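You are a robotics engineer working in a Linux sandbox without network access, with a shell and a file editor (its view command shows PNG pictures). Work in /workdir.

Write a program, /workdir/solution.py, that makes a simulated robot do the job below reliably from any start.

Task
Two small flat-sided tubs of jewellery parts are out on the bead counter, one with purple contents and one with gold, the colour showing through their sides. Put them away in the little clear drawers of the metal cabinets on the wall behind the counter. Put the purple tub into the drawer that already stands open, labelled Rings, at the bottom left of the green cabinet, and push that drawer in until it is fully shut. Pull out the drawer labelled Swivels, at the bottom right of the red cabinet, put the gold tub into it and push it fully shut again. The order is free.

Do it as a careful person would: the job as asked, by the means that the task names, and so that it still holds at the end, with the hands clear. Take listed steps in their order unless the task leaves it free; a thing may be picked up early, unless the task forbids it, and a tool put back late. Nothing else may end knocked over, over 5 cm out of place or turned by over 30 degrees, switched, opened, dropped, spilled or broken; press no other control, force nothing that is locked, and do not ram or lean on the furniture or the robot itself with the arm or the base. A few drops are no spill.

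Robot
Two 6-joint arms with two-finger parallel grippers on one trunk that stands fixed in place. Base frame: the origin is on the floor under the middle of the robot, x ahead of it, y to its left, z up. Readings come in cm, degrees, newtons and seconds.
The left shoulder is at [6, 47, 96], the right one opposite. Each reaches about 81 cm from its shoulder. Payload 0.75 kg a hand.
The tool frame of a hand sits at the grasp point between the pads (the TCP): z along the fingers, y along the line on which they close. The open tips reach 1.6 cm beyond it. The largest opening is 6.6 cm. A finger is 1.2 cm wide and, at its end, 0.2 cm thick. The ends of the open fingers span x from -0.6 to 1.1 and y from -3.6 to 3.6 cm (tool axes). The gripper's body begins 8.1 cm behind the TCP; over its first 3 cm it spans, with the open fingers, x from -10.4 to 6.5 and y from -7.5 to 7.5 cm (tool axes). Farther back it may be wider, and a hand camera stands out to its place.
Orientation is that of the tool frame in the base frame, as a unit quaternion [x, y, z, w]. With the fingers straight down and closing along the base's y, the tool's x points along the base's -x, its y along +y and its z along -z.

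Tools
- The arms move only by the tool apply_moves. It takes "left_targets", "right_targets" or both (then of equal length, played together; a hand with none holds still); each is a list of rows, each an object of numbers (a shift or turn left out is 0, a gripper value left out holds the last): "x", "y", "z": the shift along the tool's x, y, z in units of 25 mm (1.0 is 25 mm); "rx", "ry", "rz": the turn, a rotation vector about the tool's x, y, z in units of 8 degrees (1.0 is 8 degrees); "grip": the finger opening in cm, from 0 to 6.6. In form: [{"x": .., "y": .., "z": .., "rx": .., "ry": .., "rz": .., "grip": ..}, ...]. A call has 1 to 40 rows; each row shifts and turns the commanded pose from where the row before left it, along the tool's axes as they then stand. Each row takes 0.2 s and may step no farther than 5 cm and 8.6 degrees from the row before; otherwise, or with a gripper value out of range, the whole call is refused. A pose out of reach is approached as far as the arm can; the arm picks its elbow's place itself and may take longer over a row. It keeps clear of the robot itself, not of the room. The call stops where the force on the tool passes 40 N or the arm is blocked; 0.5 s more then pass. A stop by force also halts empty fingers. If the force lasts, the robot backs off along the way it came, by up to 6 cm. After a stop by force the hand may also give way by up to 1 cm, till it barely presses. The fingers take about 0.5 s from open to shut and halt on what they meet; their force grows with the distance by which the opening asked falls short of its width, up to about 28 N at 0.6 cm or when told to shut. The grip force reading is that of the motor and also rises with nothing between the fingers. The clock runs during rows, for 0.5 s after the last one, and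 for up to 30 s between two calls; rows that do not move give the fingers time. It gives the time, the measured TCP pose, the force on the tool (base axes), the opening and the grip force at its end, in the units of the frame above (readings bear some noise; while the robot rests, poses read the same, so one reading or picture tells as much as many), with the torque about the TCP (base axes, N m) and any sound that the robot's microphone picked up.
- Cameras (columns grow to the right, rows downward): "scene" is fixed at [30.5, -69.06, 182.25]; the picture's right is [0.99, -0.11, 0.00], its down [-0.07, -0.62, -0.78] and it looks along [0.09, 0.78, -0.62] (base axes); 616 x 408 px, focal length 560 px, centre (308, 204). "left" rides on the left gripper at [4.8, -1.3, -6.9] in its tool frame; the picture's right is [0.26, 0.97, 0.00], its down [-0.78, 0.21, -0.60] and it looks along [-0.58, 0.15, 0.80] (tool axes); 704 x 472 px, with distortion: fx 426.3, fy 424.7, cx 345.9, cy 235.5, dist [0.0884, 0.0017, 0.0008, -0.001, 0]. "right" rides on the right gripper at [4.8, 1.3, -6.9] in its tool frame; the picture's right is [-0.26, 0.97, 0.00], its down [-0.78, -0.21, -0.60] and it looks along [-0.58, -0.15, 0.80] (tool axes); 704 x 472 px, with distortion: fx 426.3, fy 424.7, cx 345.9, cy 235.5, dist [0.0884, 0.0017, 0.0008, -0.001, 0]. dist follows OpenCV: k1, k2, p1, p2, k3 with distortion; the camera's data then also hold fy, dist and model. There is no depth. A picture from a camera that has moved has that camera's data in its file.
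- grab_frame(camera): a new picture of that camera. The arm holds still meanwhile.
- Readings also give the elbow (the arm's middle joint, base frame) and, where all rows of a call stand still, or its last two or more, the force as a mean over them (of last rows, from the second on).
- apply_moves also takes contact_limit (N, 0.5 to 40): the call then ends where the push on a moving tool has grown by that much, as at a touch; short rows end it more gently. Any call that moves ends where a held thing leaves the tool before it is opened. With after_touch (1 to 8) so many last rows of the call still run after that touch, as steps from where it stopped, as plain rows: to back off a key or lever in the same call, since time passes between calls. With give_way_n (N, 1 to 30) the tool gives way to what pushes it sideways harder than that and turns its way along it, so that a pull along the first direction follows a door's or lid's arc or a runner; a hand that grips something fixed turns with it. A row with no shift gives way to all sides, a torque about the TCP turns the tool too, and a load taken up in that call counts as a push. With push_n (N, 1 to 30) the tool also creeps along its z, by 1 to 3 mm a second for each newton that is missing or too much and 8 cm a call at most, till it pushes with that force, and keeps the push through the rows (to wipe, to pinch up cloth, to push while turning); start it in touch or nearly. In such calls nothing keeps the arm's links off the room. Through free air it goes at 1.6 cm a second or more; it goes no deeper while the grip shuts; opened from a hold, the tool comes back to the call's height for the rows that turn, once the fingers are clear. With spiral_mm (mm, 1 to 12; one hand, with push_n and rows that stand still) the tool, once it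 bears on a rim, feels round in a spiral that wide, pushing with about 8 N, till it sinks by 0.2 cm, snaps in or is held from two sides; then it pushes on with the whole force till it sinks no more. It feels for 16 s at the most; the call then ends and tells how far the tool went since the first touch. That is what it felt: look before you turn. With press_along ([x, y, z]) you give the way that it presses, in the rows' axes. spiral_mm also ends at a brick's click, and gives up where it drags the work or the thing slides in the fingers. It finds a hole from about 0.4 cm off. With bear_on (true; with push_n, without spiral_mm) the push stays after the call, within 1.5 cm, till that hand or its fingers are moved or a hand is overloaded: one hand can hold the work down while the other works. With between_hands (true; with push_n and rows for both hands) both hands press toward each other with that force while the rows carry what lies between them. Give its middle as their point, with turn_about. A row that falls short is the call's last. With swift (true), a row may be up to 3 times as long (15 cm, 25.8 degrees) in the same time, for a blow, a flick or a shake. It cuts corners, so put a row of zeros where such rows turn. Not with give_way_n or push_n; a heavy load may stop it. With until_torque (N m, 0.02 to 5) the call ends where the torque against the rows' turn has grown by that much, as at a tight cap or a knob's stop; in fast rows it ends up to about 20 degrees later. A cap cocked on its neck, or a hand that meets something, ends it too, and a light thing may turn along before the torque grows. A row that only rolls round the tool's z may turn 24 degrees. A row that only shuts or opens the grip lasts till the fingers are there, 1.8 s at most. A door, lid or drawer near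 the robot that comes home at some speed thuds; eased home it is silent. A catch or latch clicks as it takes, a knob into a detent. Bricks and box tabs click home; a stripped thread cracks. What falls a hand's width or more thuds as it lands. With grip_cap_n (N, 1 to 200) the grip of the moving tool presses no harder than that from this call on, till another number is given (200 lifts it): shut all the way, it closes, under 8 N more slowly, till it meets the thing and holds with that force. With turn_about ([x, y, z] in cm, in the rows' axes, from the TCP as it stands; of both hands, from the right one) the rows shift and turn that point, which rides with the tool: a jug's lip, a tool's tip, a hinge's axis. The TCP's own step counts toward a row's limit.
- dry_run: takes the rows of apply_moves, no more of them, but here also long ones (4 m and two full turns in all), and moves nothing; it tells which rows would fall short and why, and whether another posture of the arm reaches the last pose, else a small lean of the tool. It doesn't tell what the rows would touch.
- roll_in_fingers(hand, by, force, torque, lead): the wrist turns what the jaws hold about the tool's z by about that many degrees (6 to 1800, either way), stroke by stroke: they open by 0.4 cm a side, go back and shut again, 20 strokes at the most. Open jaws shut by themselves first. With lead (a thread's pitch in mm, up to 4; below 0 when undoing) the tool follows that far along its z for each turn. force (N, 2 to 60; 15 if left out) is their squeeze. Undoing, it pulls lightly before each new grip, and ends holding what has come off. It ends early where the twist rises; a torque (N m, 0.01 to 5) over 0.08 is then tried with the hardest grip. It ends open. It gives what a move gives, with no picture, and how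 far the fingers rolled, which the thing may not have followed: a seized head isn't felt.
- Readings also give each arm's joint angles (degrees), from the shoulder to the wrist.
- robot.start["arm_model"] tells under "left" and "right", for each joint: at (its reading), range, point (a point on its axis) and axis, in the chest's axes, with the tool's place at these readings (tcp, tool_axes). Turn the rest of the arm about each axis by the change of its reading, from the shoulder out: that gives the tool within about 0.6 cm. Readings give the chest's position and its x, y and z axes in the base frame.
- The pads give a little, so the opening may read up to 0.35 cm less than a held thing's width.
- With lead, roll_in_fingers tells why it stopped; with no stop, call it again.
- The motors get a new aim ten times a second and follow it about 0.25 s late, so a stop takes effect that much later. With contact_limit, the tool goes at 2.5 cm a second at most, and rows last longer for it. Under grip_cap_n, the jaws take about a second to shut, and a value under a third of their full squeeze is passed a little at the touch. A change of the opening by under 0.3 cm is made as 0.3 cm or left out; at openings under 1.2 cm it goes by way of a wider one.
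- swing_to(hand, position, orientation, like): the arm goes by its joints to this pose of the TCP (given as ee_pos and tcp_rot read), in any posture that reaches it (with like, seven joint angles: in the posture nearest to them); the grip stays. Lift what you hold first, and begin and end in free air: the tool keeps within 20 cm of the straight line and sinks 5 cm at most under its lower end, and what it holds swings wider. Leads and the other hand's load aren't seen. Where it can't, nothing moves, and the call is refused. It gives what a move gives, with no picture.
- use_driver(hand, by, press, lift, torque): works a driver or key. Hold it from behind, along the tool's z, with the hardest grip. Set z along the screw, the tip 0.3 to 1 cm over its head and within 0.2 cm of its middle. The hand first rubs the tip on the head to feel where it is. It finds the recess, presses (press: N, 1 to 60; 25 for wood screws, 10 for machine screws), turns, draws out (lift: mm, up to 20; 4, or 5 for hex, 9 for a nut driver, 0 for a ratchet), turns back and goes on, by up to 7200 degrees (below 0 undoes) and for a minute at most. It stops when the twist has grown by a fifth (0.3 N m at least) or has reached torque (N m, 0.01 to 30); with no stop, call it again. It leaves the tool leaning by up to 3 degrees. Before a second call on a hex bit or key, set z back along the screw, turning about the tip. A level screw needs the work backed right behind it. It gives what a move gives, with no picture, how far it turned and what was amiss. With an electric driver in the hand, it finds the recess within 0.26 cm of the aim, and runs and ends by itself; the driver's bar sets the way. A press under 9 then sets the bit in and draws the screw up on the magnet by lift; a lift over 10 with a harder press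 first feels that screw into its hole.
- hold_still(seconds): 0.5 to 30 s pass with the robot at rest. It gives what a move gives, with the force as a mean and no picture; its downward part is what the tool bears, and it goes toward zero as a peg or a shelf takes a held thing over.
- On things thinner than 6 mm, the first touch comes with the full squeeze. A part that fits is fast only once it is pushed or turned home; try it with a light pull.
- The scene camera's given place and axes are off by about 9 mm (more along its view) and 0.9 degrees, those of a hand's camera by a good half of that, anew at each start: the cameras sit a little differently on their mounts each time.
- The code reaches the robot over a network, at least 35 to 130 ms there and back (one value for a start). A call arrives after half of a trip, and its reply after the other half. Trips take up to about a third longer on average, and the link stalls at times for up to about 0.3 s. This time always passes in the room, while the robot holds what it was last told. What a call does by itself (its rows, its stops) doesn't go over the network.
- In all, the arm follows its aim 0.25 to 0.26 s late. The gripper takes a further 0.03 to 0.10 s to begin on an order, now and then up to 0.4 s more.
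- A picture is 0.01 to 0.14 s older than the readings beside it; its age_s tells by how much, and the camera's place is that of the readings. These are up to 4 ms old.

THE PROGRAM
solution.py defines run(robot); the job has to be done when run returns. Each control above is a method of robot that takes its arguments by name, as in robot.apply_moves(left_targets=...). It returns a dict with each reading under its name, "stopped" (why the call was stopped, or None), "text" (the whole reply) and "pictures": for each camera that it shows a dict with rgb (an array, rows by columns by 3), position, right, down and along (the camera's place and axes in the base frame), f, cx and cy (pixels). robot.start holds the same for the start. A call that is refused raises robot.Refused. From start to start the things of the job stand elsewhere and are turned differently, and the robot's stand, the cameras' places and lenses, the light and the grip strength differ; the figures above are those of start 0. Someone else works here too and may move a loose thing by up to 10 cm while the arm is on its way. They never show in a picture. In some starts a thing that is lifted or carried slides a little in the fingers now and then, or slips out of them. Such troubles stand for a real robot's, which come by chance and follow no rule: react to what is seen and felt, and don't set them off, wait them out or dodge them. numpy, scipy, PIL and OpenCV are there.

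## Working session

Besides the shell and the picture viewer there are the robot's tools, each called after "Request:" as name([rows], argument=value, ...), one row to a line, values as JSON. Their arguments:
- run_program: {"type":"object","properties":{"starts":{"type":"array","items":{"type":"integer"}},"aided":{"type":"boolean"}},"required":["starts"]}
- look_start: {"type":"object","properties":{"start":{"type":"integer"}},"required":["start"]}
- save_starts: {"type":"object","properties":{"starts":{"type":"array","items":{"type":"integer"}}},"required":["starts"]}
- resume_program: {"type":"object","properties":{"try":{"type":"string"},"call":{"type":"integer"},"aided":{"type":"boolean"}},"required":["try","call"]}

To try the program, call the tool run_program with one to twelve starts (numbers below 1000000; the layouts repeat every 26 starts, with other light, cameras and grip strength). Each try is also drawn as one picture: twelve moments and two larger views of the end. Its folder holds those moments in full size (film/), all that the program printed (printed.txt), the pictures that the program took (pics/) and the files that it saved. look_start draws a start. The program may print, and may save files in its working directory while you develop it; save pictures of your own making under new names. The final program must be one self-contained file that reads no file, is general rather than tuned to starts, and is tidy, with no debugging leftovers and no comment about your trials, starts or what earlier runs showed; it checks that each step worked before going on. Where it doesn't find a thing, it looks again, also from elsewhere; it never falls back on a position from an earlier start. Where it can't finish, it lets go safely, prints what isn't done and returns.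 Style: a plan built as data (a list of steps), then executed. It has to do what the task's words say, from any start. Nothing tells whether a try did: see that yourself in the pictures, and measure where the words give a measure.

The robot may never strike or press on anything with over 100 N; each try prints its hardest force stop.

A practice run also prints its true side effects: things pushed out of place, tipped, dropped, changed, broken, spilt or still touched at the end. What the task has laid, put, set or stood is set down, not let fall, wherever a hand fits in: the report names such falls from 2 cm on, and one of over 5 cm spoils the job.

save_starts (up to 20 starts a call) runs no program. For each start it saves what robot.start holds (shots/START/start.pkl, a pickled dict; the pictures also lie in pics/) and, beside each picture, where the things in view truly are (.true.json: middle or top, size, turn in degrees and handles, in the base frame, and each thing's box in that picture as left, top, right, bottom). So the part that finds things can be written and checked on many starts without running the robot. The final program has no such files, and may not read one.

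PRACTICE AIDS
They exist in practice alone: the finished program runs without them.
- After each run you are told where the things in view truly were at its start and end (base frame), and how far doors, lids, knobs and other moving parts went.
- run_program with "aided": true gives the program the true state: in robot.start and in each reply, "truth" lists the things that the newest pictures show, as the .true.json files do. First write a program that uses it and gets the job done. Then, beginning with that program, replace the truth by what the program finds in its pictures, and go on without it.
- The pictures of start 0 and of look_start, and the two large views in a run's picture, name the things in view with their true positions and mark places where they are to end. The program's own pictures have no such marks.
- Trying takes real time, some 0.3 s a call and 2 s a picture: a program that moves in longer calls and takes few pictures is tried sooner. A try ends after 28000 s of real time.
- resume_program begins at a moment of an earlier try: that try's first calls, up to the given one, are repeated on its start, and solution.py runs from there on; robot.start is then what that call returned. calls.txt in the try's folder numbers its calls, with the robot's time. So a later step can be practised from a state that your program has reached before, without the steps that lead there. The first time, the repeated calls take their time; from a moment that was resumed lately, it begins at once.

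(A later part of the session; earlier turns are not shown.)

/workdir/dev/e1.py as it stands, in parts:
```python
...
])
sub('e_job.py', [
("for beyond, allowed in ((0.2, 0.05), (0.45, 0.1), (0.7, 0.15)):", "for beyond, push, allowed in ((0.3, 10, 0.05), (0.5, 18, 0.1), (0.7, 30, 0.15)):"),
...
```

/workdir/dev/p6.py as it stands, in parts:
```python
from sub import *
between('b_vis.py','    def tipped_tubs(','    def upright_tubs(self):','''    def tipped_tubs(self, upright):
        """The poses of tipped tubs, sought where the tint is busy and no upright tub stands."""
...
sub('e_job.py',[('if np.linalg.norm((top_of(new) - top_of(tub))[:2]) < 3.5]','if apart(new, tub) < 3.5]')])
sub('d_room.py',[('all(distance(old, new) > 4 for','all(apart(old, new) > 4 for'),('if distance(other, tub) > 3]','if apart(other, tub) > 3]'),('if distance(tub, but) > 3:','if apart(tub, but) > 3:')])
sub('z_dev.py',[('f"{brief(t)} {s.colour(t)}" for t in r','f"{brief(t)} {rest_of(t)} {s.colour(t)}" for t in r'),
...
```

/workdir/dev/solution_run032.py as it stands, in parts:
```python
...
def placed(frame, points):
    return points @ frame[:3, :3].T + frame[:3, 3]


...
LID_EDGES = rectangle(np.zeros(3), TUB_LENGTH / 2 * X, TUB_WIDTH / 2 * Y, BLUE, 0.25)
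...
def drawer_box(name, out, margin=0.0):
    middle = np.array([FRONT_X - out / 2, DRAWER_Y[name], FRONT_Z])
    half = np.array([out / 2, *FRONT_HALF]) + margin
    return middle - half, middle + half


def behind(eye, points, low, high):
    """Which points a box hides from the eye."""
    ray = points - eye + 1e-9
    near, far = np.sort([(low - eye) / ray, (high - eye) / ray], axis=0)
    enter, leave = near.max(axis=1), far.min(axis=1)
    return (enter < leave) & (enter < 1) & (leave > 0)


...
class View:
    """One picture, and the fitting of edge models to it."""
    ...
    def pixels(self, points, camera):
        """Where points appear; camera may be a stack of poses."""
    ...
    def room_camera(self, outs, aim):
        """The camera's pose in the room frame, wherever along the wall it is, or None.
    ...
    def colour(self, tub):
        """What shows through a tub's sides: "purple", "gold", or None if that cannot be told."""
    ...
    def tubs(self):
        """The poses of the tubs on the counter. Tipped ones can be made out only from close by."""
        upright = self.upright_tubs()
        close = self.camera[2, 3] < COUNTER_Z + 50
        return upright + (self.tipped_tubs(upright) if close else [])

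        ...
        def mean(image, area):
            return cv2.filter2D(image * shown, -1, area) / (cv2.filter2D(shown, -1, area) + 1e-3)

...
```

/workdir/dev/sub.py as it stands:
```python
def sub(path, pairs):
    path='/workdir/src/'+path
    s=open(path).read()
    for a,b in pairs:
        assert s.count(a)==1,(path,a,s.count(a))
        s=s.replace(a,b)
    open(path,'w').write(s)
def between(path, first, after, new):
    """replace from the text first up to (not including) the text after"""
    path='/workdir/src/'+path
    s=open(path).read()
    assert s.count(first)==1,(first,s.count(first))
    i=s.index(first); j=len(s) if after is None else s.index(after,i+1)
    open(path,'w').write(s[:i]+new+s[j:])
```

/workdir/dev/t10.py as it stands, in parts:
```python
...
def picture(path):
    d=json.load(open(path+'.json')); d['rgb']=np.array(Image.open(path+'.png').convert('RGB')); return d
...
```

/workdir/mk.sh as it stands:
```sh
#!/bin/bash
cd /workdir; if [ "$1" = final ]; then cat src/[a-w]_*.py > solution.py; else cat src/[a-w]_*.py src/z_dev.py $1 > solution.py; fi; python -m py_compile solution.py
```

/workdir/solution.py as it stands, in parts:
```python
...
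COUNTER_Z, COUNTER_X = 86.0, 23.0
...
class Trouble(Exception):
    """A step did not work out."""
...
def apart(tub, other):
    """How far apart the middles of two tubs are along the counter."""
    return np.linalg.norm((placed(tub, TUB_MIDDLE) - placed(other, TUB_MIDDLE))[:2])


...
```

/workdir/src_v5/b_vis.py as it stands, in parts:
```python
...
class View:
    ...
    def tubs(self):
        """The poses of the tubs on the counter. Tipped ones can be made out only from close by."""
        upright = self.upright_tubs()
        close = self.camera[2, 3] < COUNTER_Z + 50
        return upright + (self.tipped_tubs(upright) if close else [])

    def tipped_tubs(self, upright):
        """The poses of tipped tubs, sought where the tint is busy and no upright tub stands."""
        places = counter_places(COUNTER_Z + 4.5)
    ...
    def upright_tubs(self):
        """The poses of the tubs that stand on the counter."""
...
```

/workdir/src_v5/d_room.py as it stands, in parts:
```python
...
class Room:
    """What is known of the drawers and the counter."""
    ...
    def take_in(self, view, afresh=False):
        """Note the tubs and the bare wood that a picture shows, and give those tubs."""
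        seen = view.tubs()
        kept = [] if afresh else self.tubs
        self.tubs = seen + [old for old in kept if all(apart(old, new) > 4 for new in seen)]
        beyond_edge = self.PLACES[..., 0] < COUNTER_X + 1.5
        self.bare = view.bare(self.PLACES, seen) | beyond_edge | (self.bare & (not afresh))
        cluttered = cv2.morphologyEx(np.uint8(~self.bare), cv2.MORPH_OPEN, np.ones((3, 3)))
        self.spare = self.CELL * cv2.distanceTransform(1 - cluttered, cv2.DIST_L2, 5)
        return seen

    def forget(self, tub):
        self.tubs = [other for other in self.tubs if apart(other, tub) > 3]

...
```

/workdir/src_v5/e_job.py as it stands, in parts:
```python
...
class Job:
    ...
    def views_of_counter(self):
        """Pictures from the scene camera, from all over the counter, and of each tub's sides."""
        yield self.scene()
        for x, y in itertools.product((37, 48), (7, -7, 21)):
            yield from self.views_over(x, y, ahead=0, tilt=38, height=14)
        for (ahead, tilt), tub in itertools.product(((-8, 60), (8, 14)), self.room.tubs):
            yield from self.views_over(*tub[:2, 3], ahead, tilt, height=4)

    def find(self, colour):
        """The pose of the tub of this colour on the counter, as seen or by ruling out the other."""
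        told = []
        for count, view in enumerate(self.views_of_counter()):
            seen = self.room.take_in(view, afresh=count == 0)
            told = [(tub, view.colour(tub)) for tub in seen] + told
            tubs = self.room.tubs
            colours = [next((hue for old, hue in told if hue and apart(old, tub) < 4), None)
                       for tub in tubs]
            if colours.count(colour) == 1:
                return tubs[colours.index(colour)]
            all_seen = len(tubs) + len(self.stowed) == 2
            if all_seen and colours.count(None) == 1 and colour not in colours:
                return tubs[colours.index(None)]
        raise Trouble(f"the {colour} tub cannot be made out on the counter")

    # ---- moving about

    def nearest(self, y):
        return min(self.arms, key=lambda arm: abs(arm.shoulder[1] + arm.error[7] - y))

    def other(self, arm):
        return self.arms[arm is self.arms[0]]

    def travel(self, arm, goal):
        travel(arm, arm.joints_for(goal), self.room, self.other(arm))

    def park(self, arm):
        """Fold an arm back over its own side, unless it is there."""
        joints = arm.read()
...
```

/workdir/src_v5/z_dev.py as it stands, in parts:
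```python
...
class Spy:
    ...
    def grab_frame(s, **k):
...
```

```bash
cd /workdir; grep -n "tubs\|> find\|! " runs/033_start15234/dev.txt | head -70
```

```text
3:  > find purple
4:   #0 scene tubs [36.62 -6.12 88.68] h-1 s0 upright purple [39.12  1.75 88.66] h88 s0 upright gold
8:  #2 right tubs [36.55 -6.47 88.23] h-2 s0 upright purple [39.1   1.44 88.14] h88 s0 upright gold
41:  > find gold
42:   #15 scene tubs [39.12  1.85 88.56] h88 s0 upright gold [59.06 18.94 88.72] h0 s0 upright gold
43:   #16 right tubs [39.19  1.93 88.61] h88 s0 upright None
44:   #17 scene tubs [39.11  1.74 88.69] h88 s0 upright gold [59.14 18.97 88.72] h0 s0 upright gold
45:   #18 right tubs [39.28  1.84 88.48] h88 s0 upright None
46:   #19 scene tubs [39.11  1.74 88.59] h90 s0 upright gold [59.13 18.97 88.72] h0 s0 upright gold
47:   #20 left tubs
48:   #21 scene tubs [39.12  1.84 88.53] h88 s0 upright gold [59.06 18.94 88.7 ] h-0 s0 upright gold
49:   #22 right tubs [39.18  1.81 88.51] h87 s0 upright gold
50:   #23 scene tubs [39.13  1.75 88.67] h88 s0 upright gold [59.12 18.95 88.75] h0 s0 upright gold
51:   #24 right tubs [39.23  1.78 88.43] h88 s0 upright gold
52:   #25 scene tubs [59.14 18.97 88.72] h1 s0 upright gold
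53:   #26 left tubs
54:   #27 scene tubs [39.11  1.84 88.53] h88 s0 upright gold [59.03 18.93 88.66] h-0 s0 upright gold
55:   #28 right tubs [39.05  2.17 88.77] h88 s0 upright gold
56:   #29 scene tubs [39.12  1.75 88.66] h88 s0 upright gold [59.14 18.97 88.72] h1 s0 upright gold
57:   #30 left tubs
58:   #31 scene tubs [39.12  1.84 88.53] h88 s0 upright gold [59.05 18.92 88.66] h0 s0 upright gold
59:   #32 right tubs [39.22  1.84 88.37] h87 s0 upright gold
60:   #33 scene tubs [39.12  1.84 88.55] h88 s0 upright gold [59.13 18.97 88.71] h1 s0 upright gold
61:   !  the gold tub cannot be made out on the counter
62:  !  the gold tub cannot be made out on the counter
65:  > find gold
66:   #34 scene tubs [39.11  1.84 88.54] h88 s0 upright gold [59.12 18.97 88.71] h1 s0 upright gold
67:   #35 right tubs [39.17  1.77 88.6 ] h88 s0 upright None
68:   #36 scene tubs [39.11  1.75 88.69] h88 s0 upright gold [59.14 18.97 88.72] h1 s0 upright gold
69:   #37 right tubs [39.27  1.89 88.48] h88 s0 upright gold
70:   #38 scene tubs [39.13  1.74 88.59] h87 s0 upright gold [59.14 18.97 88.73] h1 s0 upright gold
71:   #39 left tubs
72:   #40 scene tubs [39.12  1.84 88.53] h88 s0 upright gold [59.05 18.95 88.7 ] h-0 s0 upright gold
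73:   #41 right tubs [39.19  1.86 88.5 ] h88 s0 upright gold
74:   #42 scene tubs [39.12  1.75 88.67] h88 s0 upright gold [59.13 18.97 88.72] h1 s0 upright gold
75:   #43 right tubs [39.23  1.81 88.41] h88 s0 upright None
76:   #44 scene tubs [59.13 18.97 88.72] h0 s0 upright gold
77:   #45 left tubs
78:   #46 scene tubs [39.11  1.84 88.54] h88 s0 upright gold [59.03 18.93 88.66] h0 s0 upright gold
79:   #47 right tubs [39.06  2.16 88.76] h88 s0 upright gold
80:   #48 scene tubs [39.12  1.75 88.65] h88 s0 upright gold [59.13 18.97 88.72] h1 s0 upright gold
81:   #49 left tubs
82:   #50 scene tubs [39.12  1.84 88.54] h88 s0 upright gold [59.05 18.93 88.67] h0 s0 upright gold
83:   #51 right tubs [39.22  1.86 88.38] h87 s0 upright gold
84:   #52 scene tubs [39.12  1.75 88.67] h88 s0 upright gold [59.12 18.97 88.71] h1 s0 upright gold
85:   !  the gold tub cannot be made out on the counter
86:  !  the gold tub cannot be made out on the counter
89:  > find gold
90:   #53 scene tubs [39.11  1.83 88.54] h88 s0 upright gold [59.11 18.97 88.71] h1 s0 upright gold
91:   #54 right tubs [39.23  1.87 88.62] h88 s0 upright None
92:   #55 scene tubs [39.11  1.75 88.69] h88 s0 upright gold [59.13 18.97 88.72] h1 s0 upright gold
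93:   #56 right tubs [39.33  1.85 88.49] h88 s0 upright gold
94:   #57 scene tubs [39.13  1.75 88.6 ] h87 s0 upright gold [59.13 18.97 88.72] h1 s0 upright gold
95:   #58 left tubs
96:   #59 scene tubs [39.11  1.84 88.53] h88 s0 upright gold [59.06 18.95 88.7 ] h-0 s0 upright gold
97:   #60 right tubs [39.18  1.77 88.52] h87 s0 upright gold
98:   #61 scene tubs [39.12  1.75 88.66] h88 s0 upright gold [59.14 18.97 88.72] h1 s0 upright gold
99:   #62 right tubs [39.22  1.83 88.46] h88 s0 upright gold
100:   #63 scene tubs [59.13 18.97 88.73] h0 s0 upright gold
101:   #64 left tubs
102:   #65 scene tubs [39.12  1.83 88.54] h88 s0 upright gold [59.03 18.93 88.66] h0 s0 upright gold
103:   #66 right tubs [39.05  2.18 88.8 ] h88 s0 upright gold
104:   #67 scene tubs [39.12  1.76 88.66] h88 s0 upright gold [59.12 18.97 88.72] h1 s0 upright gold
105:   #68 left tubs
106:   #69 scene tubs [39.11  1.84 88.53] h88 s0 upright gold [59.05 18.93 88.66] h0 s0 upright gold
107:   #70 right tubs [39.23  1.89 88.39] h87 s0 upright gold
108:   #71 scene tubs [39.12  1.83 88.55] h88 s0 upright gold [59.13 18.97 88.72] h1 s0 upright gold
109:   !  the gold tub cannot be made out on the counter
110:  !  the gold tub cannot be made out on the counter
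113:  > find gold
```

```bash
cd /workdir; cat > dev/off15234.py <<'E'
import sys, json, glob, numpy as np, cv2
from PIL import Image
sys.path.insert(0,'/workdir/dev')
import solution_run032 as S
np.set_printoptions(precision=1, suppress=True)
d='/workdir/runs/032_start15234/pics/'
def load(n):
    p=json.load(open(d+n+'.json')); p['rgb']=np.array(Image.open(d+n+'.png').convert('RGB')); return S.View(p)
v=load('001_scene'); cam=v.room_camera({"Rings":11.5,"Swivels":0.0},0.6)
print(cam[:3,3])
v=load('081_scene'); v.camera=cam
img=cv2.resize(v.picture['rgb'],None,fx=6,fy=6,interpolation=cv2.INTER_CUBIC)
raw=img.copy()
for t in v.tubs():
    print(t[:3,3], v.colour(t), S.behind(cam[:3,3], t[None,:3,3], *S.drawer_box("Swivels",11.3)), S.behind(cam[:3,3], S.placed(t,S.LID_EDGES['point']), *S.drawer_box("Swivels",11.3)).mean())
    for p in v.pixels(S.placed(t,S.LID_EDGES['point']),cam): cv2.circle(img,tuple(int(6*q+3) for q in p),1,(255,0,0),-1)
lo,hi=S.drawer_box("Swivels",11.3)
for p in v.pixels(np.where(S.CUBE>0,hi,lo),cam): cv2.circle(img,tuple(int(6*q+3) for q in p),3,(0,0,255),-1)
c=(v.pixels(np.array([[52,12,92.]]),cam)[0]*6).astype(int)
sl=np.s_[c[1]-300:c[1]+300,c[0]-380:c[0]+380]
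Image.fromarray(np.hstack([raw[sl],img[sl]])).save('/workdir/dev/phantom_15234.png')
E
python dev/off15234.py
```

```text
[ 43.7 -44.8 184.4]
[39.1  1.8 88.6] gold [False] 0.0
[58.8 18.9 88.7] gold [ True] 0.5
[33.9 38.6 88.7] None [False] 0.0
```

View /workdir/dev/phantom_15234.png

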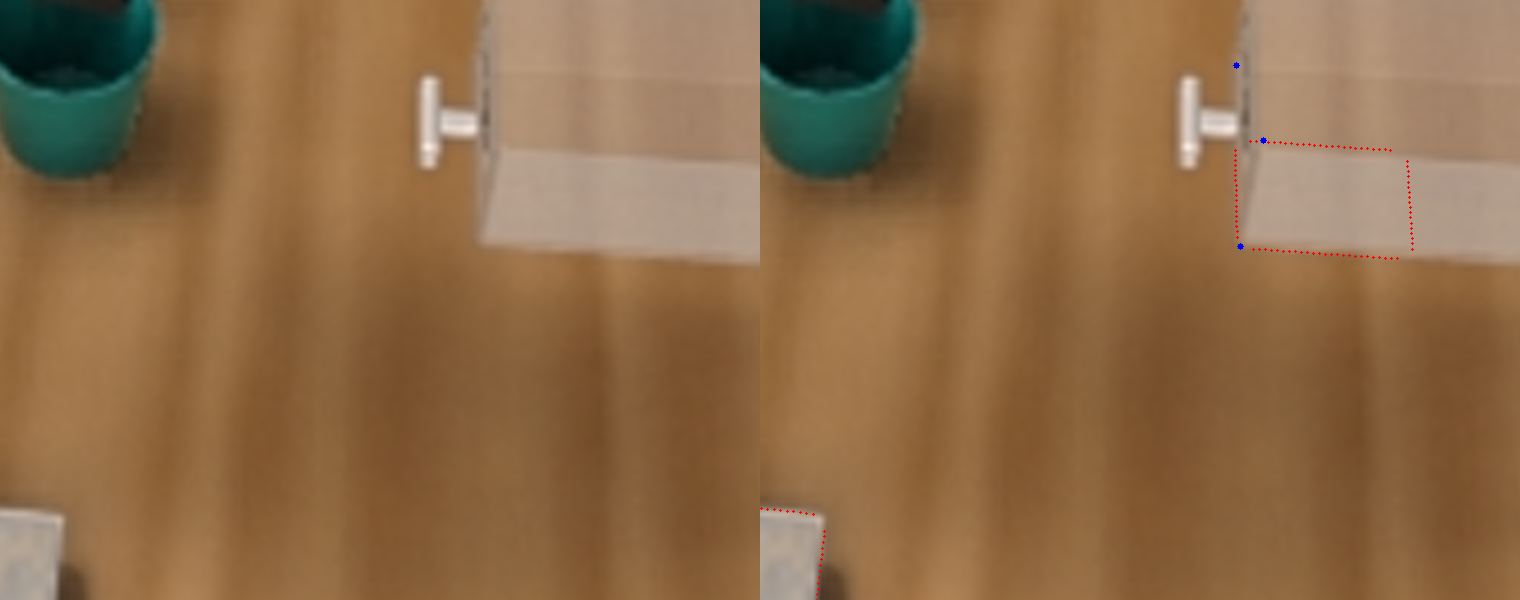

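```bash
cd /workdir; python - <<'E'
import glob,re,collections
n=0; odd=[]
for f in sorted(glob.glob('runs/0[2-3]*/dev.txt')):
    if '033_' in f: continue
    for l in open(f):
        if ' tubs' in l and l.strip().startswith('#'):
            n+=1
            d=re.findall(r'\[\s*([-\d.]+)\s+([-\d.]+)\s+([-\d.]+)\s*\] h\S+ s\S+ ([a-z ]+?) (purple|gold|None)',l)
            cols=[x[4] for x in d]
            if len(d)>2 or cols.count('gold')>1 or cols.count('purple')>1 or any(float(x[0])>53 or float(x[1])>28 or float(x[1])<-22 for x in d):
                odd.append((f,l.strip()))
print(n,len(odd))
for f,l in odd[:40]: print(f.split('/')[1],l[:200])
E
```

```text
97 4
020_start43 #0 scene tubs [29.24  1.99 88.78] h-27 s0 upright gold [30.07 -6.32 88.61] h-25 s0 upright purple [27.64 32.2  89.02] h88 s0 upright purple
020_start43 #17 scene tubs [29.25  1.99 88.78] h-27 s0 upright gold [48.6  30.64 88.78] h51 s0 upright purple
023_start43 #0 scene tubs [29.24  1.99 88.78] h-27 s0 upright gold [30.07 -6.32 88.61] h-25 s0 upright purple [27.64 32.2  89.02] h88 s0 upright purple
023_start43 #6 scene tubs [ 29.84 -15.21  88.55] h-29 s0 upright purple [29.25  1.99 88.79] h-27 s0 upright gold [ 46.8  -20.53  88.44] h62 s0 upright None
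```

```bash
cd /workdir/dev; python - <<'E'
from sub import *
sub('d_room.py',[('''        seen = view.tubs()
        kept''','''        seen = [tub for tub in view.tubs() if not self.screened(view.camera[:3, 3], tub)]
        kept'''),
('''    def forget(self, tub):''','''    def screened(self, eye, tub):
        """Whether a drawer, whose pale walls can pass for a lid, is in the line of sight."""
        return any(behind(eye, tub[None, :3, 3], *drawer_box(name, out, margin=1.0)).any()
                   for name, out in self.outs.items())

    def forget(self, tub):''')])
sub('b_vis.py',[('''        upright = self.upright_tubs()
        close = self.camera[2, 3] < COUNTER_Z + 50
        return upright + (self.tipped_tubs(upright) if close else [])
''','''        upright = self.upright_tubs()
        return upright + (self.tipped_tubs(upright) if self.is_close() else [])

    def is_close(self):
        return self.camera[2, 3] < COUNTER_Z + 50
''')])
between('e_job.py','    def find(self, colour):','    # ---- moving about','''    def find(self, colour):
        """The pose of the tub of this colour on the counter.

        If all the views leave a doubt, only what has been seen from close by is taken for a tub.
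        """
        room, told, confirmed = self.room, [], []
        for count, view in enumerate(self.views_of_counter()):
            seen = room.take_in(view, afresh=count == 0)
            told = [(tub, view.colour(tub)) for tub in seen] + told
            confirmed += seen if view.is_close() else []
            found = self.single_out(colour, told)
            if found is not None:
                return found
        room.tubs = [tub for tub in room.tubs if any(apart(tub, old) < 4 for old in confirmed)]
        found = self.single_out(colour, told)
        if found is None:
            raise Trouble(f"the {colour} tub cannot be made out on the counter")
        return found

    def single_out(self, colour, told):
        """The known tub of this colour, as last told or by ruling out the other; else None."""
        tubs = self.room.tubs
        colours = [next((hue for old, hue in told if hue and apart(old, tub) < 4), None)
                   for tub in tubs]
        all_seen = len(tubs) + len(self.stowed) == 2
        wanted = None if all_seen and colour not in colours else colour
        return tubs[colours.index(wanted)] if colours.count(wanted) == 1 else None

''')
E
cd /workdir
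cat > dev/noscreen.py <<'E'

Room.screened = lambda self, eye, tub: False
E
./mk.sh dev/noscreen.py; tail -3 solution.py; grep -n "drawer_box(" src/*.py
```

```text
        pickle.dump(LOG, open("log.pkl", "wb"))

Room.screened = lambda self, eye, tub: False
src/b_vis.py:105:def drawer_box(name, out, margin=0.0):
src/b_vis.py:127:            parts[other] = parts[other][~behind(eye, parts[other]["point"], *drawer_box(name, out))]
src/d_room.py:37:        return any(behind(eye, tub[None, :3, 3], *drawer_box(name, out, margin=1.0)).any()
src/d_room.py:47:            low, high = drawer_box(name, out)
```

Request:
run_program(starts=[15234])

```text
start 15234: the program ran to its end; ended at 363 s after 177 calls; force stops 1, the hardest at 40 N; side effects: none; picture: runs/034_start15234/film.png
truly, at the start (base frame, cm): rings tub middle [36.6, -18.8, 87.4], turned -92.0 degrees; rings compartment top [59.6, -12.8, 98.8], turned -90.0 degrees; rings drawer middle [61.4, -12.8, 100.4], slid to 11.5 (shut 0.0, open 11.5); swivels drawer middle [72.9, 1.2, 100.4], slid to 0.0 (shut 0.0, open 11.5); swivels tub middle [39.1, -10.9, 87.4], turned 178.0 degrees; kettle lid middle [41.1, -43.5, 107.5], turned to -0.0 degrees (shut 0.0, open 82.0); kettle middle [41.0, -46.3, 97.4], turned -90.0 degrees; kettle switch middle [31.3, -48.7, 89.8], turned to 0.0 degrees (shut 0.0, open 14.0); spare jar cap middle [38.0, 61.0, 94.1], turned -90.0 degrees; sequin bowl middle [42.4, 43.0, 88.8], turned 0.0 degrees; spare jar middle [38.0, 61.0, 90.2], turned -90.0 degrees; kettle base middle [41.0, -43.2, 87.1], turned -90.0 degrees; glass gravel jar cap middle [38.0, 73.0, 94.1], turned -90.0 degrees; sequin spoon middle [40.4, 29.0, 86.7], turned 0.0 degrees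; glass gravel jar middle [38.0, 73.0, 90.2], turned -90.0 degrees; portion cup middle [40.4, 19.0, 89.3], turned 0.0 degrees
truly, at the end (base frame, cm): rings tub middle [70.8, -12.7, 100.3], turned -93.0 degrees; rings drawer middle [72.9, -12.8, 100.4], slid to -0.0 (shut 0.0, open 11.5); swivels drawer middle [72.9, 1.2, 100.4], slid to -0.0 (shut 0.0, open 11.5); swivels tub middle [71.5, 0.9, 100.3], turned 91.0 degrees; kettle lid middle [41.1, -43.5, 107.5], turned to -0.0 degrees (shut 0.0, open 82.0); kettle middle [41.0, -46.3, 97.4], turned -90.0 degrees; spare jar cap middle [38.0, 61.0, 94.1], turned -90.0 degrees; sequin bowl middle [42.4, 43.0, 88.8], turned 0.0 degrees; spare jar middle [38.0, 61.0, 90.2], turned -90.0 degrees; kettle base middle [41.0, -43.2, 87.1], turned -90.0 degrees; glass gravel jar cap middle [38.0, 73.0, 94.1], turned -90.0 degrees; berries tub middle [70.1, -45.6, 120.1], turned -87.0 degrees; frames tub middle [70.1, -45.6, 113.5], turned -94.0 degrees; flowers tub middle [70.1, -37.4, 120.1], turned -90.0 degrees; seals tub middle [70.1, -53.8, 113.5], turned -87.0 degrees; arrows tub middle [70.1, -37.4, 113.5], turned -87.0 degrees
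truly, parts that move: rings drawer slides from 0 (shut) to 115 (open) mm: 115 at the start, -0 to 115 on the way, -0 at the end; swivels drawer slides from 0 (shut) to 115 (open) mm: 0 at the start, 0 to 115 on the way, -0 at the end; kettle lid turns from 0 (shut) to 82 (open) degrees: -0 at the start, -0 to -0 on the way, -0 at the end; kettle switch turns from 0 (shut) to 14 (open) degrees: 0 at the start, 0 to 0 on the way, 0 at the end; snow drawer slides from 0 (shut) to 115 (open) mm: -0 at the start, -0 to -0 on the way, -0 at the end; wax drawer slides from 0 (shut) to 115 (open) mm: 0 at the start, 0 to 0 on the way, 0 at the end; crowns drawer slides from 0 (shut) to 115 (open) mm: 0 at the start, 0 to 0 on the way, 0 at the end; suns drawer slides from 0 (shut) to 115 (open) mm: 0 at the start, 0 to 0 on the way, 0 at the end
Both tubs are put away and both drawers are shut.
```

```bash
cd /workdir; ./mk.sh final; awk 'length>100{print FILENAME": "FNR}' solution.py; md5sum solution.py; wc -l solution.py; grep -n "open(\|pickle\|import " solution.py; cat dev/sheet_final.py; python dev/sheet_final.py 032 7001 699999; python dev/sheet_final.py 031 48752
```

```text
385585b0100f42c742bc3f1f9f026fb5  solution.py
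1612 solution.py
11:import itertools
12:from collections import namedtuple
14:import cv2
15:import numpy as np
16:from scipy.spatial.transform import Rotation
import sys, glob, json, os, numpy as np
from PIL import Image, ImageDraw
run, starts = sys.argv[1], sys.argv[2:]
tiles=[]
for s in starts:
    fs=sorted(f for f in glob.glob(f'/workdir/runs/{run}_start{s}/pics/*.json') if 'scene' not in f and '/000_' not in f and 'true' not in f)
    P=[json.load(open(f))['position'] for f in fs]
    face=lambda p: 40<p[0]<49 and p[2]>117
    over=lambda p: p[0]>51 and p[2]>113
    for k in range(2,len(fs)):
        if face(P[k]) and over(P[k-1]) and over(P[k-2]):
            im=Image.open(fs[k][:-5]+'.png').convert('RGB').resize((352,236))
            ImageDraw.Draw(im).text((4,4),f'{s} {os.path.basename(fs[k])[:-5]}',fill=(255,255,0))
            tiles.append(im)
W=4
sheet=Image.new('RGB',(352*W,236*((len(tiles)+W-1)//W)))
for i,t in enumerate(tiles): sheet.paste(t,(352*(i%W),236*(i//W)))
sheet.save(f'/workdir/dev/sheet_{run}.png'); print(len(tiles))
4
2
```

Request:
run_program(starts=[15234,48752])

```text
start 15234: the program ran to its end; ended at 603 s after 260 calls; force stops 0; side effects: none; picture: runs/035_start15234/film.png
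truly, at the start (base frame, cm): rings tub middle [36.6, -18.8, 87.4], turned -92.0 degrees; rings compartment top [59.6, -12.8, 98.8], turned -90.0 degrees; rings drawer middle [61.4, -12.8, 100.4], slid to 11.5 (shut 0.0, open 11.5); swivels drawer middle [72.9, 1.2, 100.4], slid to 0.0 (shut 0.0, open 11.5); swivels tub middle [39.1, -10.9, 87.4], turned 178.0 degrees; kettle lid middle [41.1, -43.5, 107.5], turned to -0.0 degrees (shut 0.0, open 82.0); kettle middle [41.0, -46.3, 97.4], turned -90.0 degrees; kettle switch middle [31.3, -48.7, 89.8], turned to 0.0 degrees (shut 0.0, open 14.0); spare jar cap middle [38.0, 61.0, 94.1], turned -90.0 degrees; sequin bowl middle [42.4, 43.0, 88.8], turned 0.0 degrees; spare jar middle [38.0, 61.0, 90.2], turned -90.0 degrees; kettle base middle [41.0, -43.2, 87.1], turned -90.0 degrees; glass gravel jar cap middle [38.0, 73.0, 94.1], turned -90.0 degrees; sequin spoon middle [40.4, 29.0, 86.7], turned 0.0 degrees; glass gravel jar middle [38.0, 73.0, 90.2], turned -90.0 degrees; portion cup middle [40.4, 19.0, 89.3], turned 0.0 degrees
truly, at the end (base frame, cm): rings drawer middle [72.9, -12.8, 100.4], slid to -0.0 (shut 0.0, open 11.5); swivels drawer middle [61.4, 1.2, 100.4], slid to 11.5 (shut 0.0, open 11.5); swivels tub middle [58.1, 2.2, 102.1], turned -90.0 degrees; swivels compartment top [59.6, 1.2, 98.8], turned -90.0 degrees; kettle lid middle [41.1, -43.5, 107.5], turned to -0.0 degrees (shut 0.0, open 82.0); kettle middle [41.0, -46.3, 97.4], turned -90.0 degrees; spare jar cap middle [38.0, 61.0, 94.1], turned -90.0 degrees; kettle switch middle [31.3, -48.7, 89.8], turned to 0.0 degrees (shut 0.0, open 14.0); sequin bowl middle [42.4, 43.0, 88.8], turned 0.0 degrees; spare jar middle [38.0,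 61.0, 90.2], turned -90.0 degrees; kettle base middle [41.0, -43.2, 87.1], turned -90.0 degrees; glass gravel jar cap middle [38.0, 73.0, 94.1], turned -90.0 degrees; sequin spoon middle [40.4, 29.0, 86.7], turned 0.0 degrees; moons drawer middle [72.9, 42.2, 120.2], slid to 0.0 (shut 0.0, open 11.5); washers drawer middle [72.9, 42.2, 126.8], slid to 0.0 (shut 0.0, open 11.5); glass gravel jar middle [38.0, 73.0, 90.2], turned -90.0 degrees
truly, parts that move: rings drawer slides from 0 (shut) to 115 (open) mm: 115 at the start, -0 to 115 on the way, -0 at the end; swivels drawer slides from 0 (shut) to 115 (open) mm: 0 at the start, 0 to 115 on the way, 115 at the end; kettle lid turns from 0 (shut) to 82 (open) degrees: -0 at the start, -0 to -0 on the way, -0 at the end; kettle switch turns from 0 (shut) to 14 (open) degrees: 0 at the start, 0 to 0 on the way, 0 at the end; snow drawer slides from 0 (shut) to 115 (open) mm: -0 at the start, -0 to -0 on the way, -0 at the end; wax drawer slides from 0 (shut) to 115 (open) mm: 0 at the start, 0 to 0 on the way, 0 at the end; crowns drawer slides from 0 (shut) to 115 (open) mm: 0 at the start, 0 to 0 on the way, 0 at the end; suns drawer slides from 0 (shut) to 115 (open) mm: 0 at the start, 0 to 0 on the way, 0 at the end
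Trying to put the gold tub into the Swivels drawer: the gold tub is not seen lying in the Swivels drawer.
Trying to put the gold tub into the Swivels drawer: the gold tub cannot be made out on the counter.
Trying to put the gold tub into the Swivels drawer: the gold tub cannot be made out on the counter.
Trying to put the gold tub into the Swivels drawer: the gold tub cannot be made out on the counter.
Trying to put the gold tub into the Swivels drawer: the gold tub cannot be made out on the counter.
Trying to put the gold tub into the Swivels drawer: the gold tub cannot be made out on the counter.
Not done: put the gold tub into the Swivels drawer; shut the Swivels drawer.

start 48752: the program ran to its end; ended at 238 s after 115 calls; force stops 1, the hardest at 40 N; side effects: none; picture: runs/035_start48752/film.png
truly, at the start (base frame, cm): rings tub middle [33.2, -26.3, 87.4], turned -34.0 degrees; rings compartment top [59.6, -22.8, 98.8], turned -90.0 degrees; rings drawer middle [61.4, -22.8, 100.4], slid to 11.5 (shut 0.0, open 11.5); swivels drawer middle [72.9, -8.8, 100.4], slid to 0.0 (shut 0.0, open 11.5); swivels tub middle [36.2, -2.6, 87.4], turned -26.0 degrees; kettle lid middle [41.1, -53.5, 107.5], turned to -0.0 degrees (shut 0.0, open 82.0); spare jar cap middle [38.0, 51.0, 94.1], turned -90.0 degrees; kettle middle [41.0, -56.3, 97.4], turned -90.0 degrees; glass gravel jar cap middle [38.0, 63.0, 94.1], turned -90.0 degrees; spare jar middle [38.0, 51.0, 90.2], turned -90.0 degrees; kettle switch middle [31.3, -58.7, 89.8], turned to 0.0 degrees (shut 0.0, open 14.0); kettle base middle [41.0, -53.2, 87.1], turned -90.0 degrees; glass gravel jar middle [38.0, 63.0, 90.2], turned -90.0 degrees; measuring jug middle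 [51.5, 65.0, 93.2], turned 0.0 degrees; bead jar cap middle [38.0, 75.0, 94.1], turned -90.0 degrees; sequin bowl middle [49.9, 33.0, 88.8], turned 0.0 degrees
truly, at the end (base frame, cm): rings tub middle [70.9, -22.6, 100.3], turned -86.0 degrees; rings compartment top [71.1, -22.8, 98.8], turned -90.0 degrees; rings drawer middle [72.9, -22.8, 100.4], slid to -0.0 (shut 0.0, open 11.5); swivels drawer middle [72.9, -8.8, 100.4], slid to -0.0 (shut 0.0, open 11.5); swivels tub middle [70.2, -8.8, 100.3], turned 92.0 degrees; spare jar cap middle [38.0, 51.0, 94.1], turned -90.0 degrees; glass gravel jar cap middle [38.0, 63.0, 94.1], turned -90.0 degrees; spare jar middle [38.0, 51.0, 90.2], turned -90.0 degrees; kettle middle [41.0, -56.3, 97.4], turned -90.0 degrees; glass gravel jar middle [38.0, 63.0, 90.2], turned -90.0 degrees; measuring jug middle [51.5, 65.0, 93.2], turned 0.0 degrees; bead jar cap middle [38.0, 75.0, 94.1], turned -90.0 degrees; sequin bowl middle [49.9, 33.0, 88.8], turned 0.0 degrees; flowers tub middle [70.1, -47.4, 120.1], turned -90.0 degrees; paws tub middle [70.1, -47.4, 126.7], turned -91.0 degrees; arrows tub middle [70.1, -47.4, 113.5], turned -87.0 degrees
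truly, parts that move: rings drawer slides from 0 (shut) to 115 (open) mm: 115 at the start, -0 to 115 on the way, -0 at the end; swivels drawer slides from 0 (shut) to 115 (open) mm: 0 at the start, 0 to 115 on the way, -0 at the end; kettle lid turns from 0 (shut) to 82 (open) degrees: -0 at the start, -0 to -0 on the way, -0 at the end; kettle switch turns from 0 (shut) to 14 (open) degrees: 0 at the start, 0 to 0 on the way, 0 at the end; snow drawer slides from 0 (shut) to 115 (open) mm: -0 at the start, -0 to -0 on the way, -0 at the end; wax drawer slides from 0 (shut) to 115 (open) mm: 0 at the start, 0 to 0 on the way, 0 at the end; crowns drawer slides from 0 (shut) to 115 (open) mm: 0 at the start, 0 to 0 on the way, 0 at the end; suns drawer slides from 0 (shut) to 115 (open) mm: 0 at the start, 0 to 0 on the way, 0 at the end
Both tubs are put away and both drawers are shut.
```

View /workdir/dev/sheet_032.png

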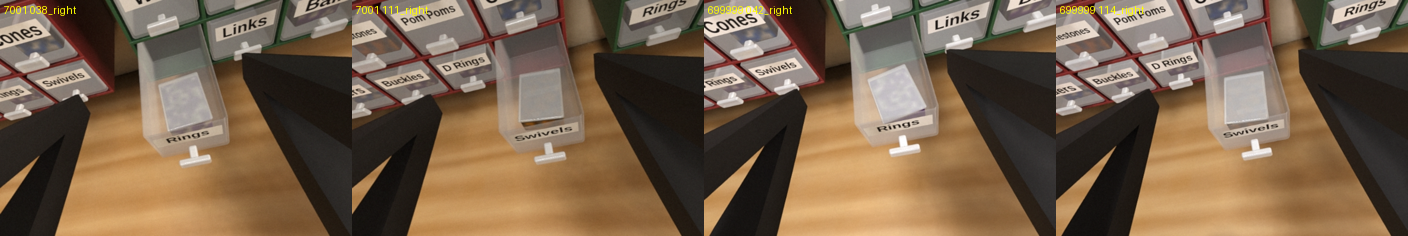

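```bash
cd /workdir; ls runs/035_start15234/pics | grep png | tr '\n' ' ' | cut -c1-1200; echo; sed -n 78,135p runs/035_start15234/calls.txt | cut -c1-220
```

```text
000_left.png 000_right.png 000_scene.png 001_scene.png 002_scene.png 005_right.png 009_right.png 011_right.png 019_right.png 021_right.png 025_right.png 027_right.png 037_right.png 040_right.png 051_right.png 057_left.png 061_left.png 063_left.png 075_left.png 076_scene.png 078_left.png 083_right.png 087_right.png 089_scene.png 092_right.png 095_right.png 104_right.png 106_right.png 108_right.png 113_right.png 125_right.png 127_right.png 135_left.png 137_left.png 138_scene.png 141_right.png 142_scene.png 144_right.png 145_scene.png 148_left.png 149_scene.png 152_right.png 153_scene.png 155_right.png 156_scene.png 159_left.png 160_scene.png 165_left.png 167_left.png 168_scene.png 171_right.png 172_scene.png 174_right.png 175_scene.png 178_left.png 179_scene.png 182_right.png 183_scene.png 185_right.png 186_scene.png 189_left.png 190_scene.png 195_left.png 197_left.png 198_scene.png 201_right.png 202_scene.png 204_right.png 205_scene.png 208_left.png 209_scene.png 212_right.png 213_scene.png 215_right.png 216_scene.png 219_left.png 220_scene.png 225_left.png 227_left.png 228_scene.png 231_right.png 232_scene.png 234_right.png 235_scene.png 238_left.png 239_scene.png 242_right.png 243

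78 160.5 s apply_moves
79 161.2 s apply_moves
80 162.0 s apply_moves
81 163.5 s apply_moves
82 164.9 s apply_moves
83 166.5 s apply_moves
84 166.6 s grab_frame
85 170.8 s apply_moves
86 170.9 s grab_frame
87 174.6 s apply_moves
88 174.6 s grab_frame
89 177.5 s apply_moves
90 178.5 s apply_moves
91 179.4 s apply_moves
92 179.5 s grab_frame
93 181.6 s apply_moves
94 182.5 s apply_moves
95 183.3 s apply_moves
96 184.1 s apply_moves
97 184.9 s apply_moves
98 186.3 s apply_moves
99 187.2 s apply_moves
100 188.6 s apply_moves
101 189.6 s apply_moves
102 191.0 s apply_moves
103 191.1 s grab_frame
104 194.2 s apply_moves
105 194.2 s grab_frame
106 197.5 s apply_moves
107 199.3 s apply_moves
108 200.1 s apply_moves
109 203.9 s apply_moves
110 208.1 s apply_moves
111 208.2 s grab_frame
112 211.5 s apply_moves
113 211.5 s grab_frame
114 213.8 s grab_frame
115 219.7 s apply_moves
116 223.0 s apply_moves
117 223.1 s grab_frame
118 229.0 s grab_frame
119 233.0 s apply_moves
120 233.1 s grab_frame
121 234.0 s grab_frame
122 238.7 s apply_moves
123 242.0 s apply_moves
124 242.0 s grab_frame
125 242.8 s grab_frame
126 247.7 s apply_moves
127 251.1 s apply_moves
128 251.1 s grab_frame
129 258.4 s grab_frame
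130 261.8 s apply_moves
131 261.9 s grab_frame
132 262.7 s grab_frame
133 267.1 s apply_moves
134 270.7 s apply_moves
135 270.8 s grab_frame
```

```bash
cd /workdir; python - <<'E'
from PIL import Image, ImageDraw
d='runs/035_start15234/pics/'
ns=['092_right','095_right','104_right','106_right','108_right','113_right','125_right','127_right','135_left']
sheet=Image.new('RGB',(528*3,354*3))
for i,n in enumerate(ns):
    im=Image.open(d+n+'.png').convert('RGB').resize((528,354)); ImageDraw.Draw(im).text((4,4),n,fill=(255,255,0)); sheet.paste(im,(528*(i%3),354*(i//3)))
sheet.save('dev/fail2_15234.png')
E
sed -n 130,240p src/c_arm.py
```

```text
            self.reply = self.robot.apply_moves(**targets, **options)
            if self.reply["stopped"]:
                self.aim, self.way = self.read(), np.full(6, -1)
                return False
        return True

    def follow(self, path, touching=False, resumes=2):
        """Go through these joint readings, leading each joint by its friction.

        A joint that goes on as it last went keeps its present lead; one that turns back gets the
        lead that it last needed that way. A move that may end in a touch teaches nothing.
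        """
        rows, start = [], self.read()
        last, lead = start, self.aim - start
        for joints in path:
            moves = np.abs(joints - last) > 0.08
            way = np.where(moves, joints > last, self.way)
            lead = np.where(way == self.way, lead, self.lead[way, range(6)])
            aim = np.where(moves, joints + lead, self.aim)
            rows += rows_between(self.chain(self.aim)[1], self.chain(aim)[1])
            self.aim, self.way, last = aim, way, np.where(moves, joints, last)
        if not self.send(rows):
            return self.resume(path, touching, resumes)
        gone = (self.read() - start) * (2 * self.way - 1)
        if touching:
            self.way = np.full(6, -1)
        for k in np.flatnonzero((self.way >= 0) & (gone > 1.0)):
            self.lead[self.way[k], k] = np.clip(self.aim[k] - self.read()[k], -2.5, 2.5)

    def resume(self, path, touching, resumes):
        """Deal with a stop. A stretched arm's own friction can read as a force that stops it."""
        why = self.reply["stopped"]
        if self.held is not None and not self.grips(self.held):
            raise Trouble("the tub slipped out of the fingers")
        if "force" in why and touching:
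            return
        if "force" not in why or not resumes or self.read()[2] > self.limits[2, 0] + 35:
            raise Trouble(f"the {self.side} arm {why}")
        nearest = np.linalg.norm(np.array(path) - self.read(), axis=1).argmin()
        self.follow(path[nearest:], touching, resumes - 1)

    def line(self, goal, step=2.0, touching=False):
        """Move the tool straight to the goal, by about step cm a row."""
        start = self.tool()
        change = offset(start, goal)
        count = int(max(np.linalg.norm(change[:3]), np.linalg.norm(change[3:]) / 3) / step) + 1
        path = [self.joints_for(nudged(start, change * (k + 1) / count)) for k in range(count)]
        if min(map(self.slack, path)) < -10:
            raise Trouble(f"the {self.side} arm does not reach there")
        self.follow(path, touching)

    def settle(self, goal, within=(0.15, 0.12, 0.3)):
        """Move to the goal in free air and take out what friction leaves over."""
        for _ in range(5):
            miss = offset(self.tool(), goal)
            if (np.abs(miss[:3]) < within).all() and np.abs(miss[3:]).max() < 1.2:
                return
            self.line(goal, step=1.2)

    def grip(self, opening, **options):
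        self.send([{"grip": float(opening)}], **options)

    def view(self):
        """A new picture of the hand's camera, without the fingers and what they hold."""
        view = View(self.robot.grab_frame(camera=self.side)["pictures"][self.side])
        if not self.mount_known:
            fit = view.fit(finger_edges(self.opening()), lambda change: nudged(self.mount, change),
                           spread(0.7, 0.5, 0.7, 0.4, 0.4, 0.4), contrast=0.15, tries=3000)
            if fit.share > 0.88:
                self.mount, self.mount_known = nudged(self.mount, fit.change), True
        for side, k in itertools.product((-1, 1), range(len(FINGER) - 1)):
            view.hide(finger_corners(self.opening(), side, FINGER[k:k + 2]), self.mount)
        view.camera = self.tool() @ self.mount
        return view

    def locate(self, view, outs, drawer=None, unsure=0.3):
        """Correct the arm's error by the cabinets in view, and measure how far a drawer is out.

        Gives the drawer's opening, or None if the picture does not fit.
        """
        if self.held is not None:
            view.hide(placed(self.held, TUB_CORNERS), self.mount)
        joints, tool = self.read(), self.tool()
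        wander = min(1.0, 0.15 + np.abs(joints - self.looked_from).max() / 50)
        doubt = self.doubt + wander ** 2 * spread(0.3, 0.3, 0.3, 1.5, 0.7, 0.7, 0.25, 0.25, 0.25)
        probes = [self.tool(error=self.error + step) for step in 0.01 * np.eye(9)]
        slope = 100 * np.array([offset(tool, probe) for probe in probes]).T
        prior = np.eye(7) * unsure ** 2
        prior[:6, :6] = slope @ doubt @ slope.T
        fit = view.fit(cabinet_edges(view.camera[:3, 3], outs, drawer),
                       lambda change: nudged(tool, change) @ self.mount, prior, tries=2500)
        if not self.mount_known or fit.count < 50 or fit.share < 0.45:
            return None
        gain = doubt @ slope.T @ np.linalg.inv(prior[:6, :6])
        self.error = self.error + gain @ fit.change[:6]
        self.doubt = doubt - gain @ (prior - fit.covariance)[:6, :6] @ gain.T
        self.error[6:] += offset(self.tool(), nudged(tool, fit.change))[:3]
        self.looked_from, self.located = joints, True
        view.camera = self.tool() @ self.mount
        return outs.get(drawer, 0.0) + fit.change[6]

    def held_tub(self, view, guess):
        """The pose in the tool frame of a tub between the fingers, or None."""
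        results = []
        for prior in (spread(0.5, 0.12, 0.5, 1.5, 8, 1.5), spread(1.0, 0.2, 1.0, 3, 20, 4)):
            results.append(view.fit_lid(guess, prior, self.mount, HELD_EDGES, contrast=0.04))
            if results[0][1].share > 0.85:
                break
        tub, fit = max(results, key=lambda result: result[1].count * result[1].share)
        return tub if fit.count > 25 and fit.share > 0.7 else None
```

View /workdir/dev/fail2_15234.png

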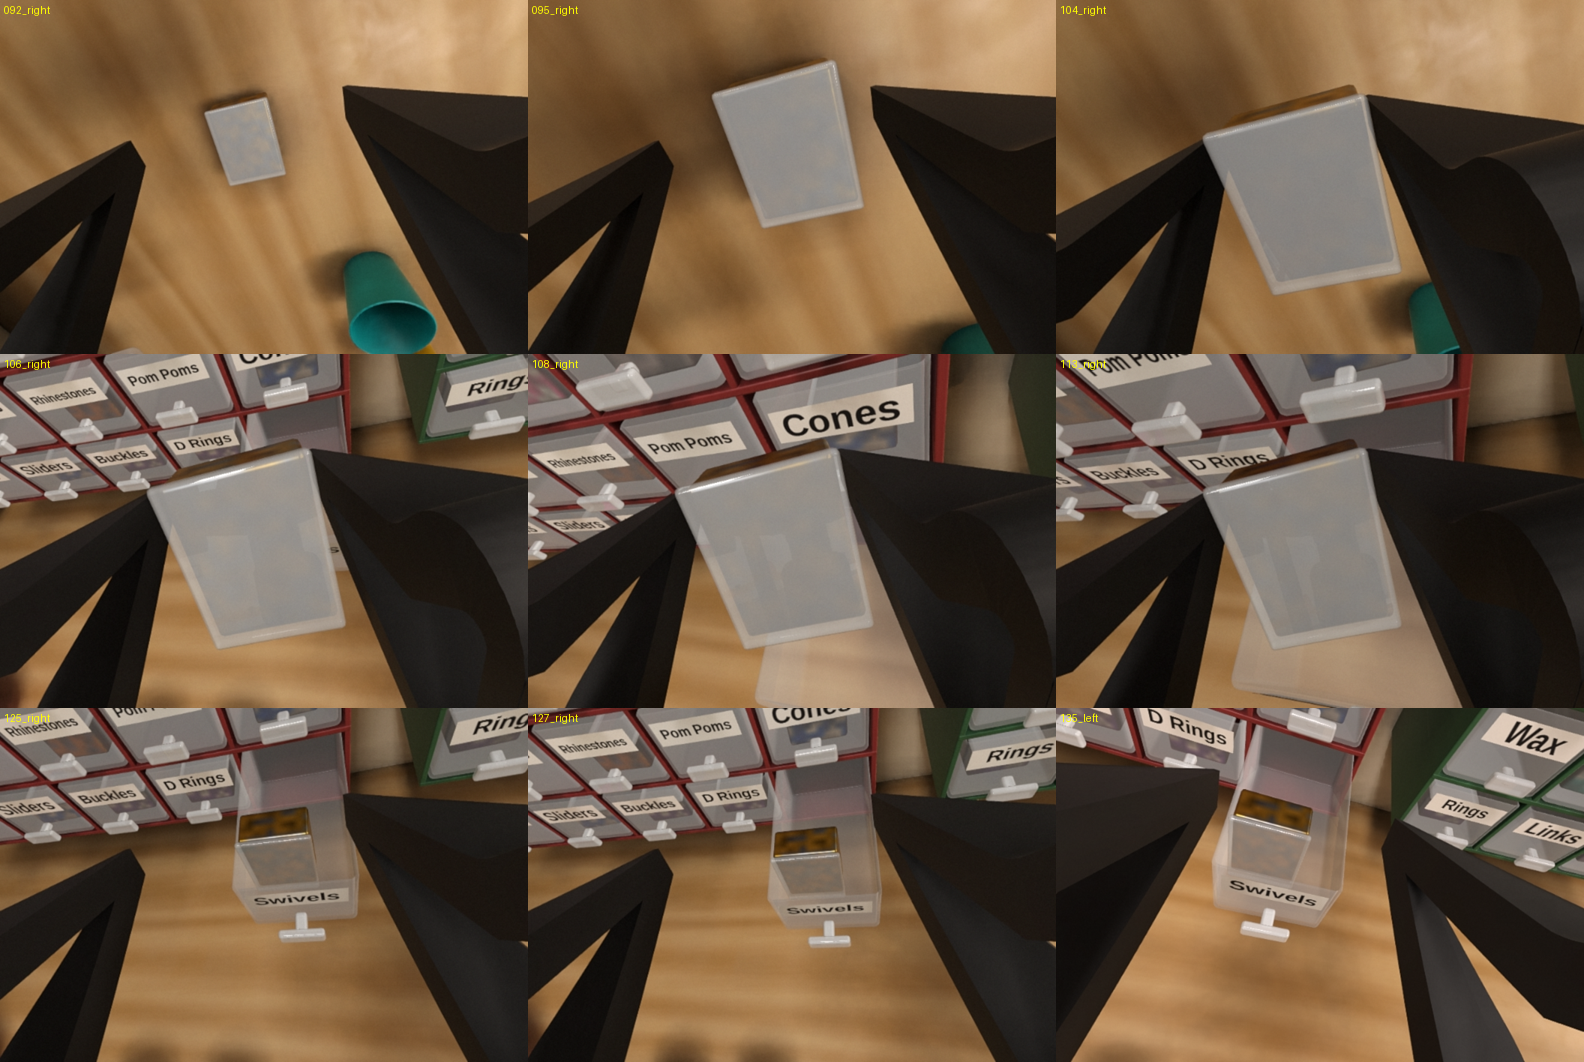

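```bash
cd /workdir; cp solution.py dev/solution_run035.py; cat > solution.py <<'E'
def run(robot):
    s = robot.start
    print({k: s[k] for k in s if k.startswith("right") and "joint" not in k and "elbow" not in k}, s["stopped"] if "stopped" in s else None)
    for c in ("scene", "right"):
        g = robot.grab_frame(camera=c)
        for t in g.get("truth", []):
            if t["name"] in ("swivels tub", "swivels drawer"):
                print(c, {k: v for k, v in t.items() if k not in ("box", "handles", "size")})
E
```

```text
(no output)
```

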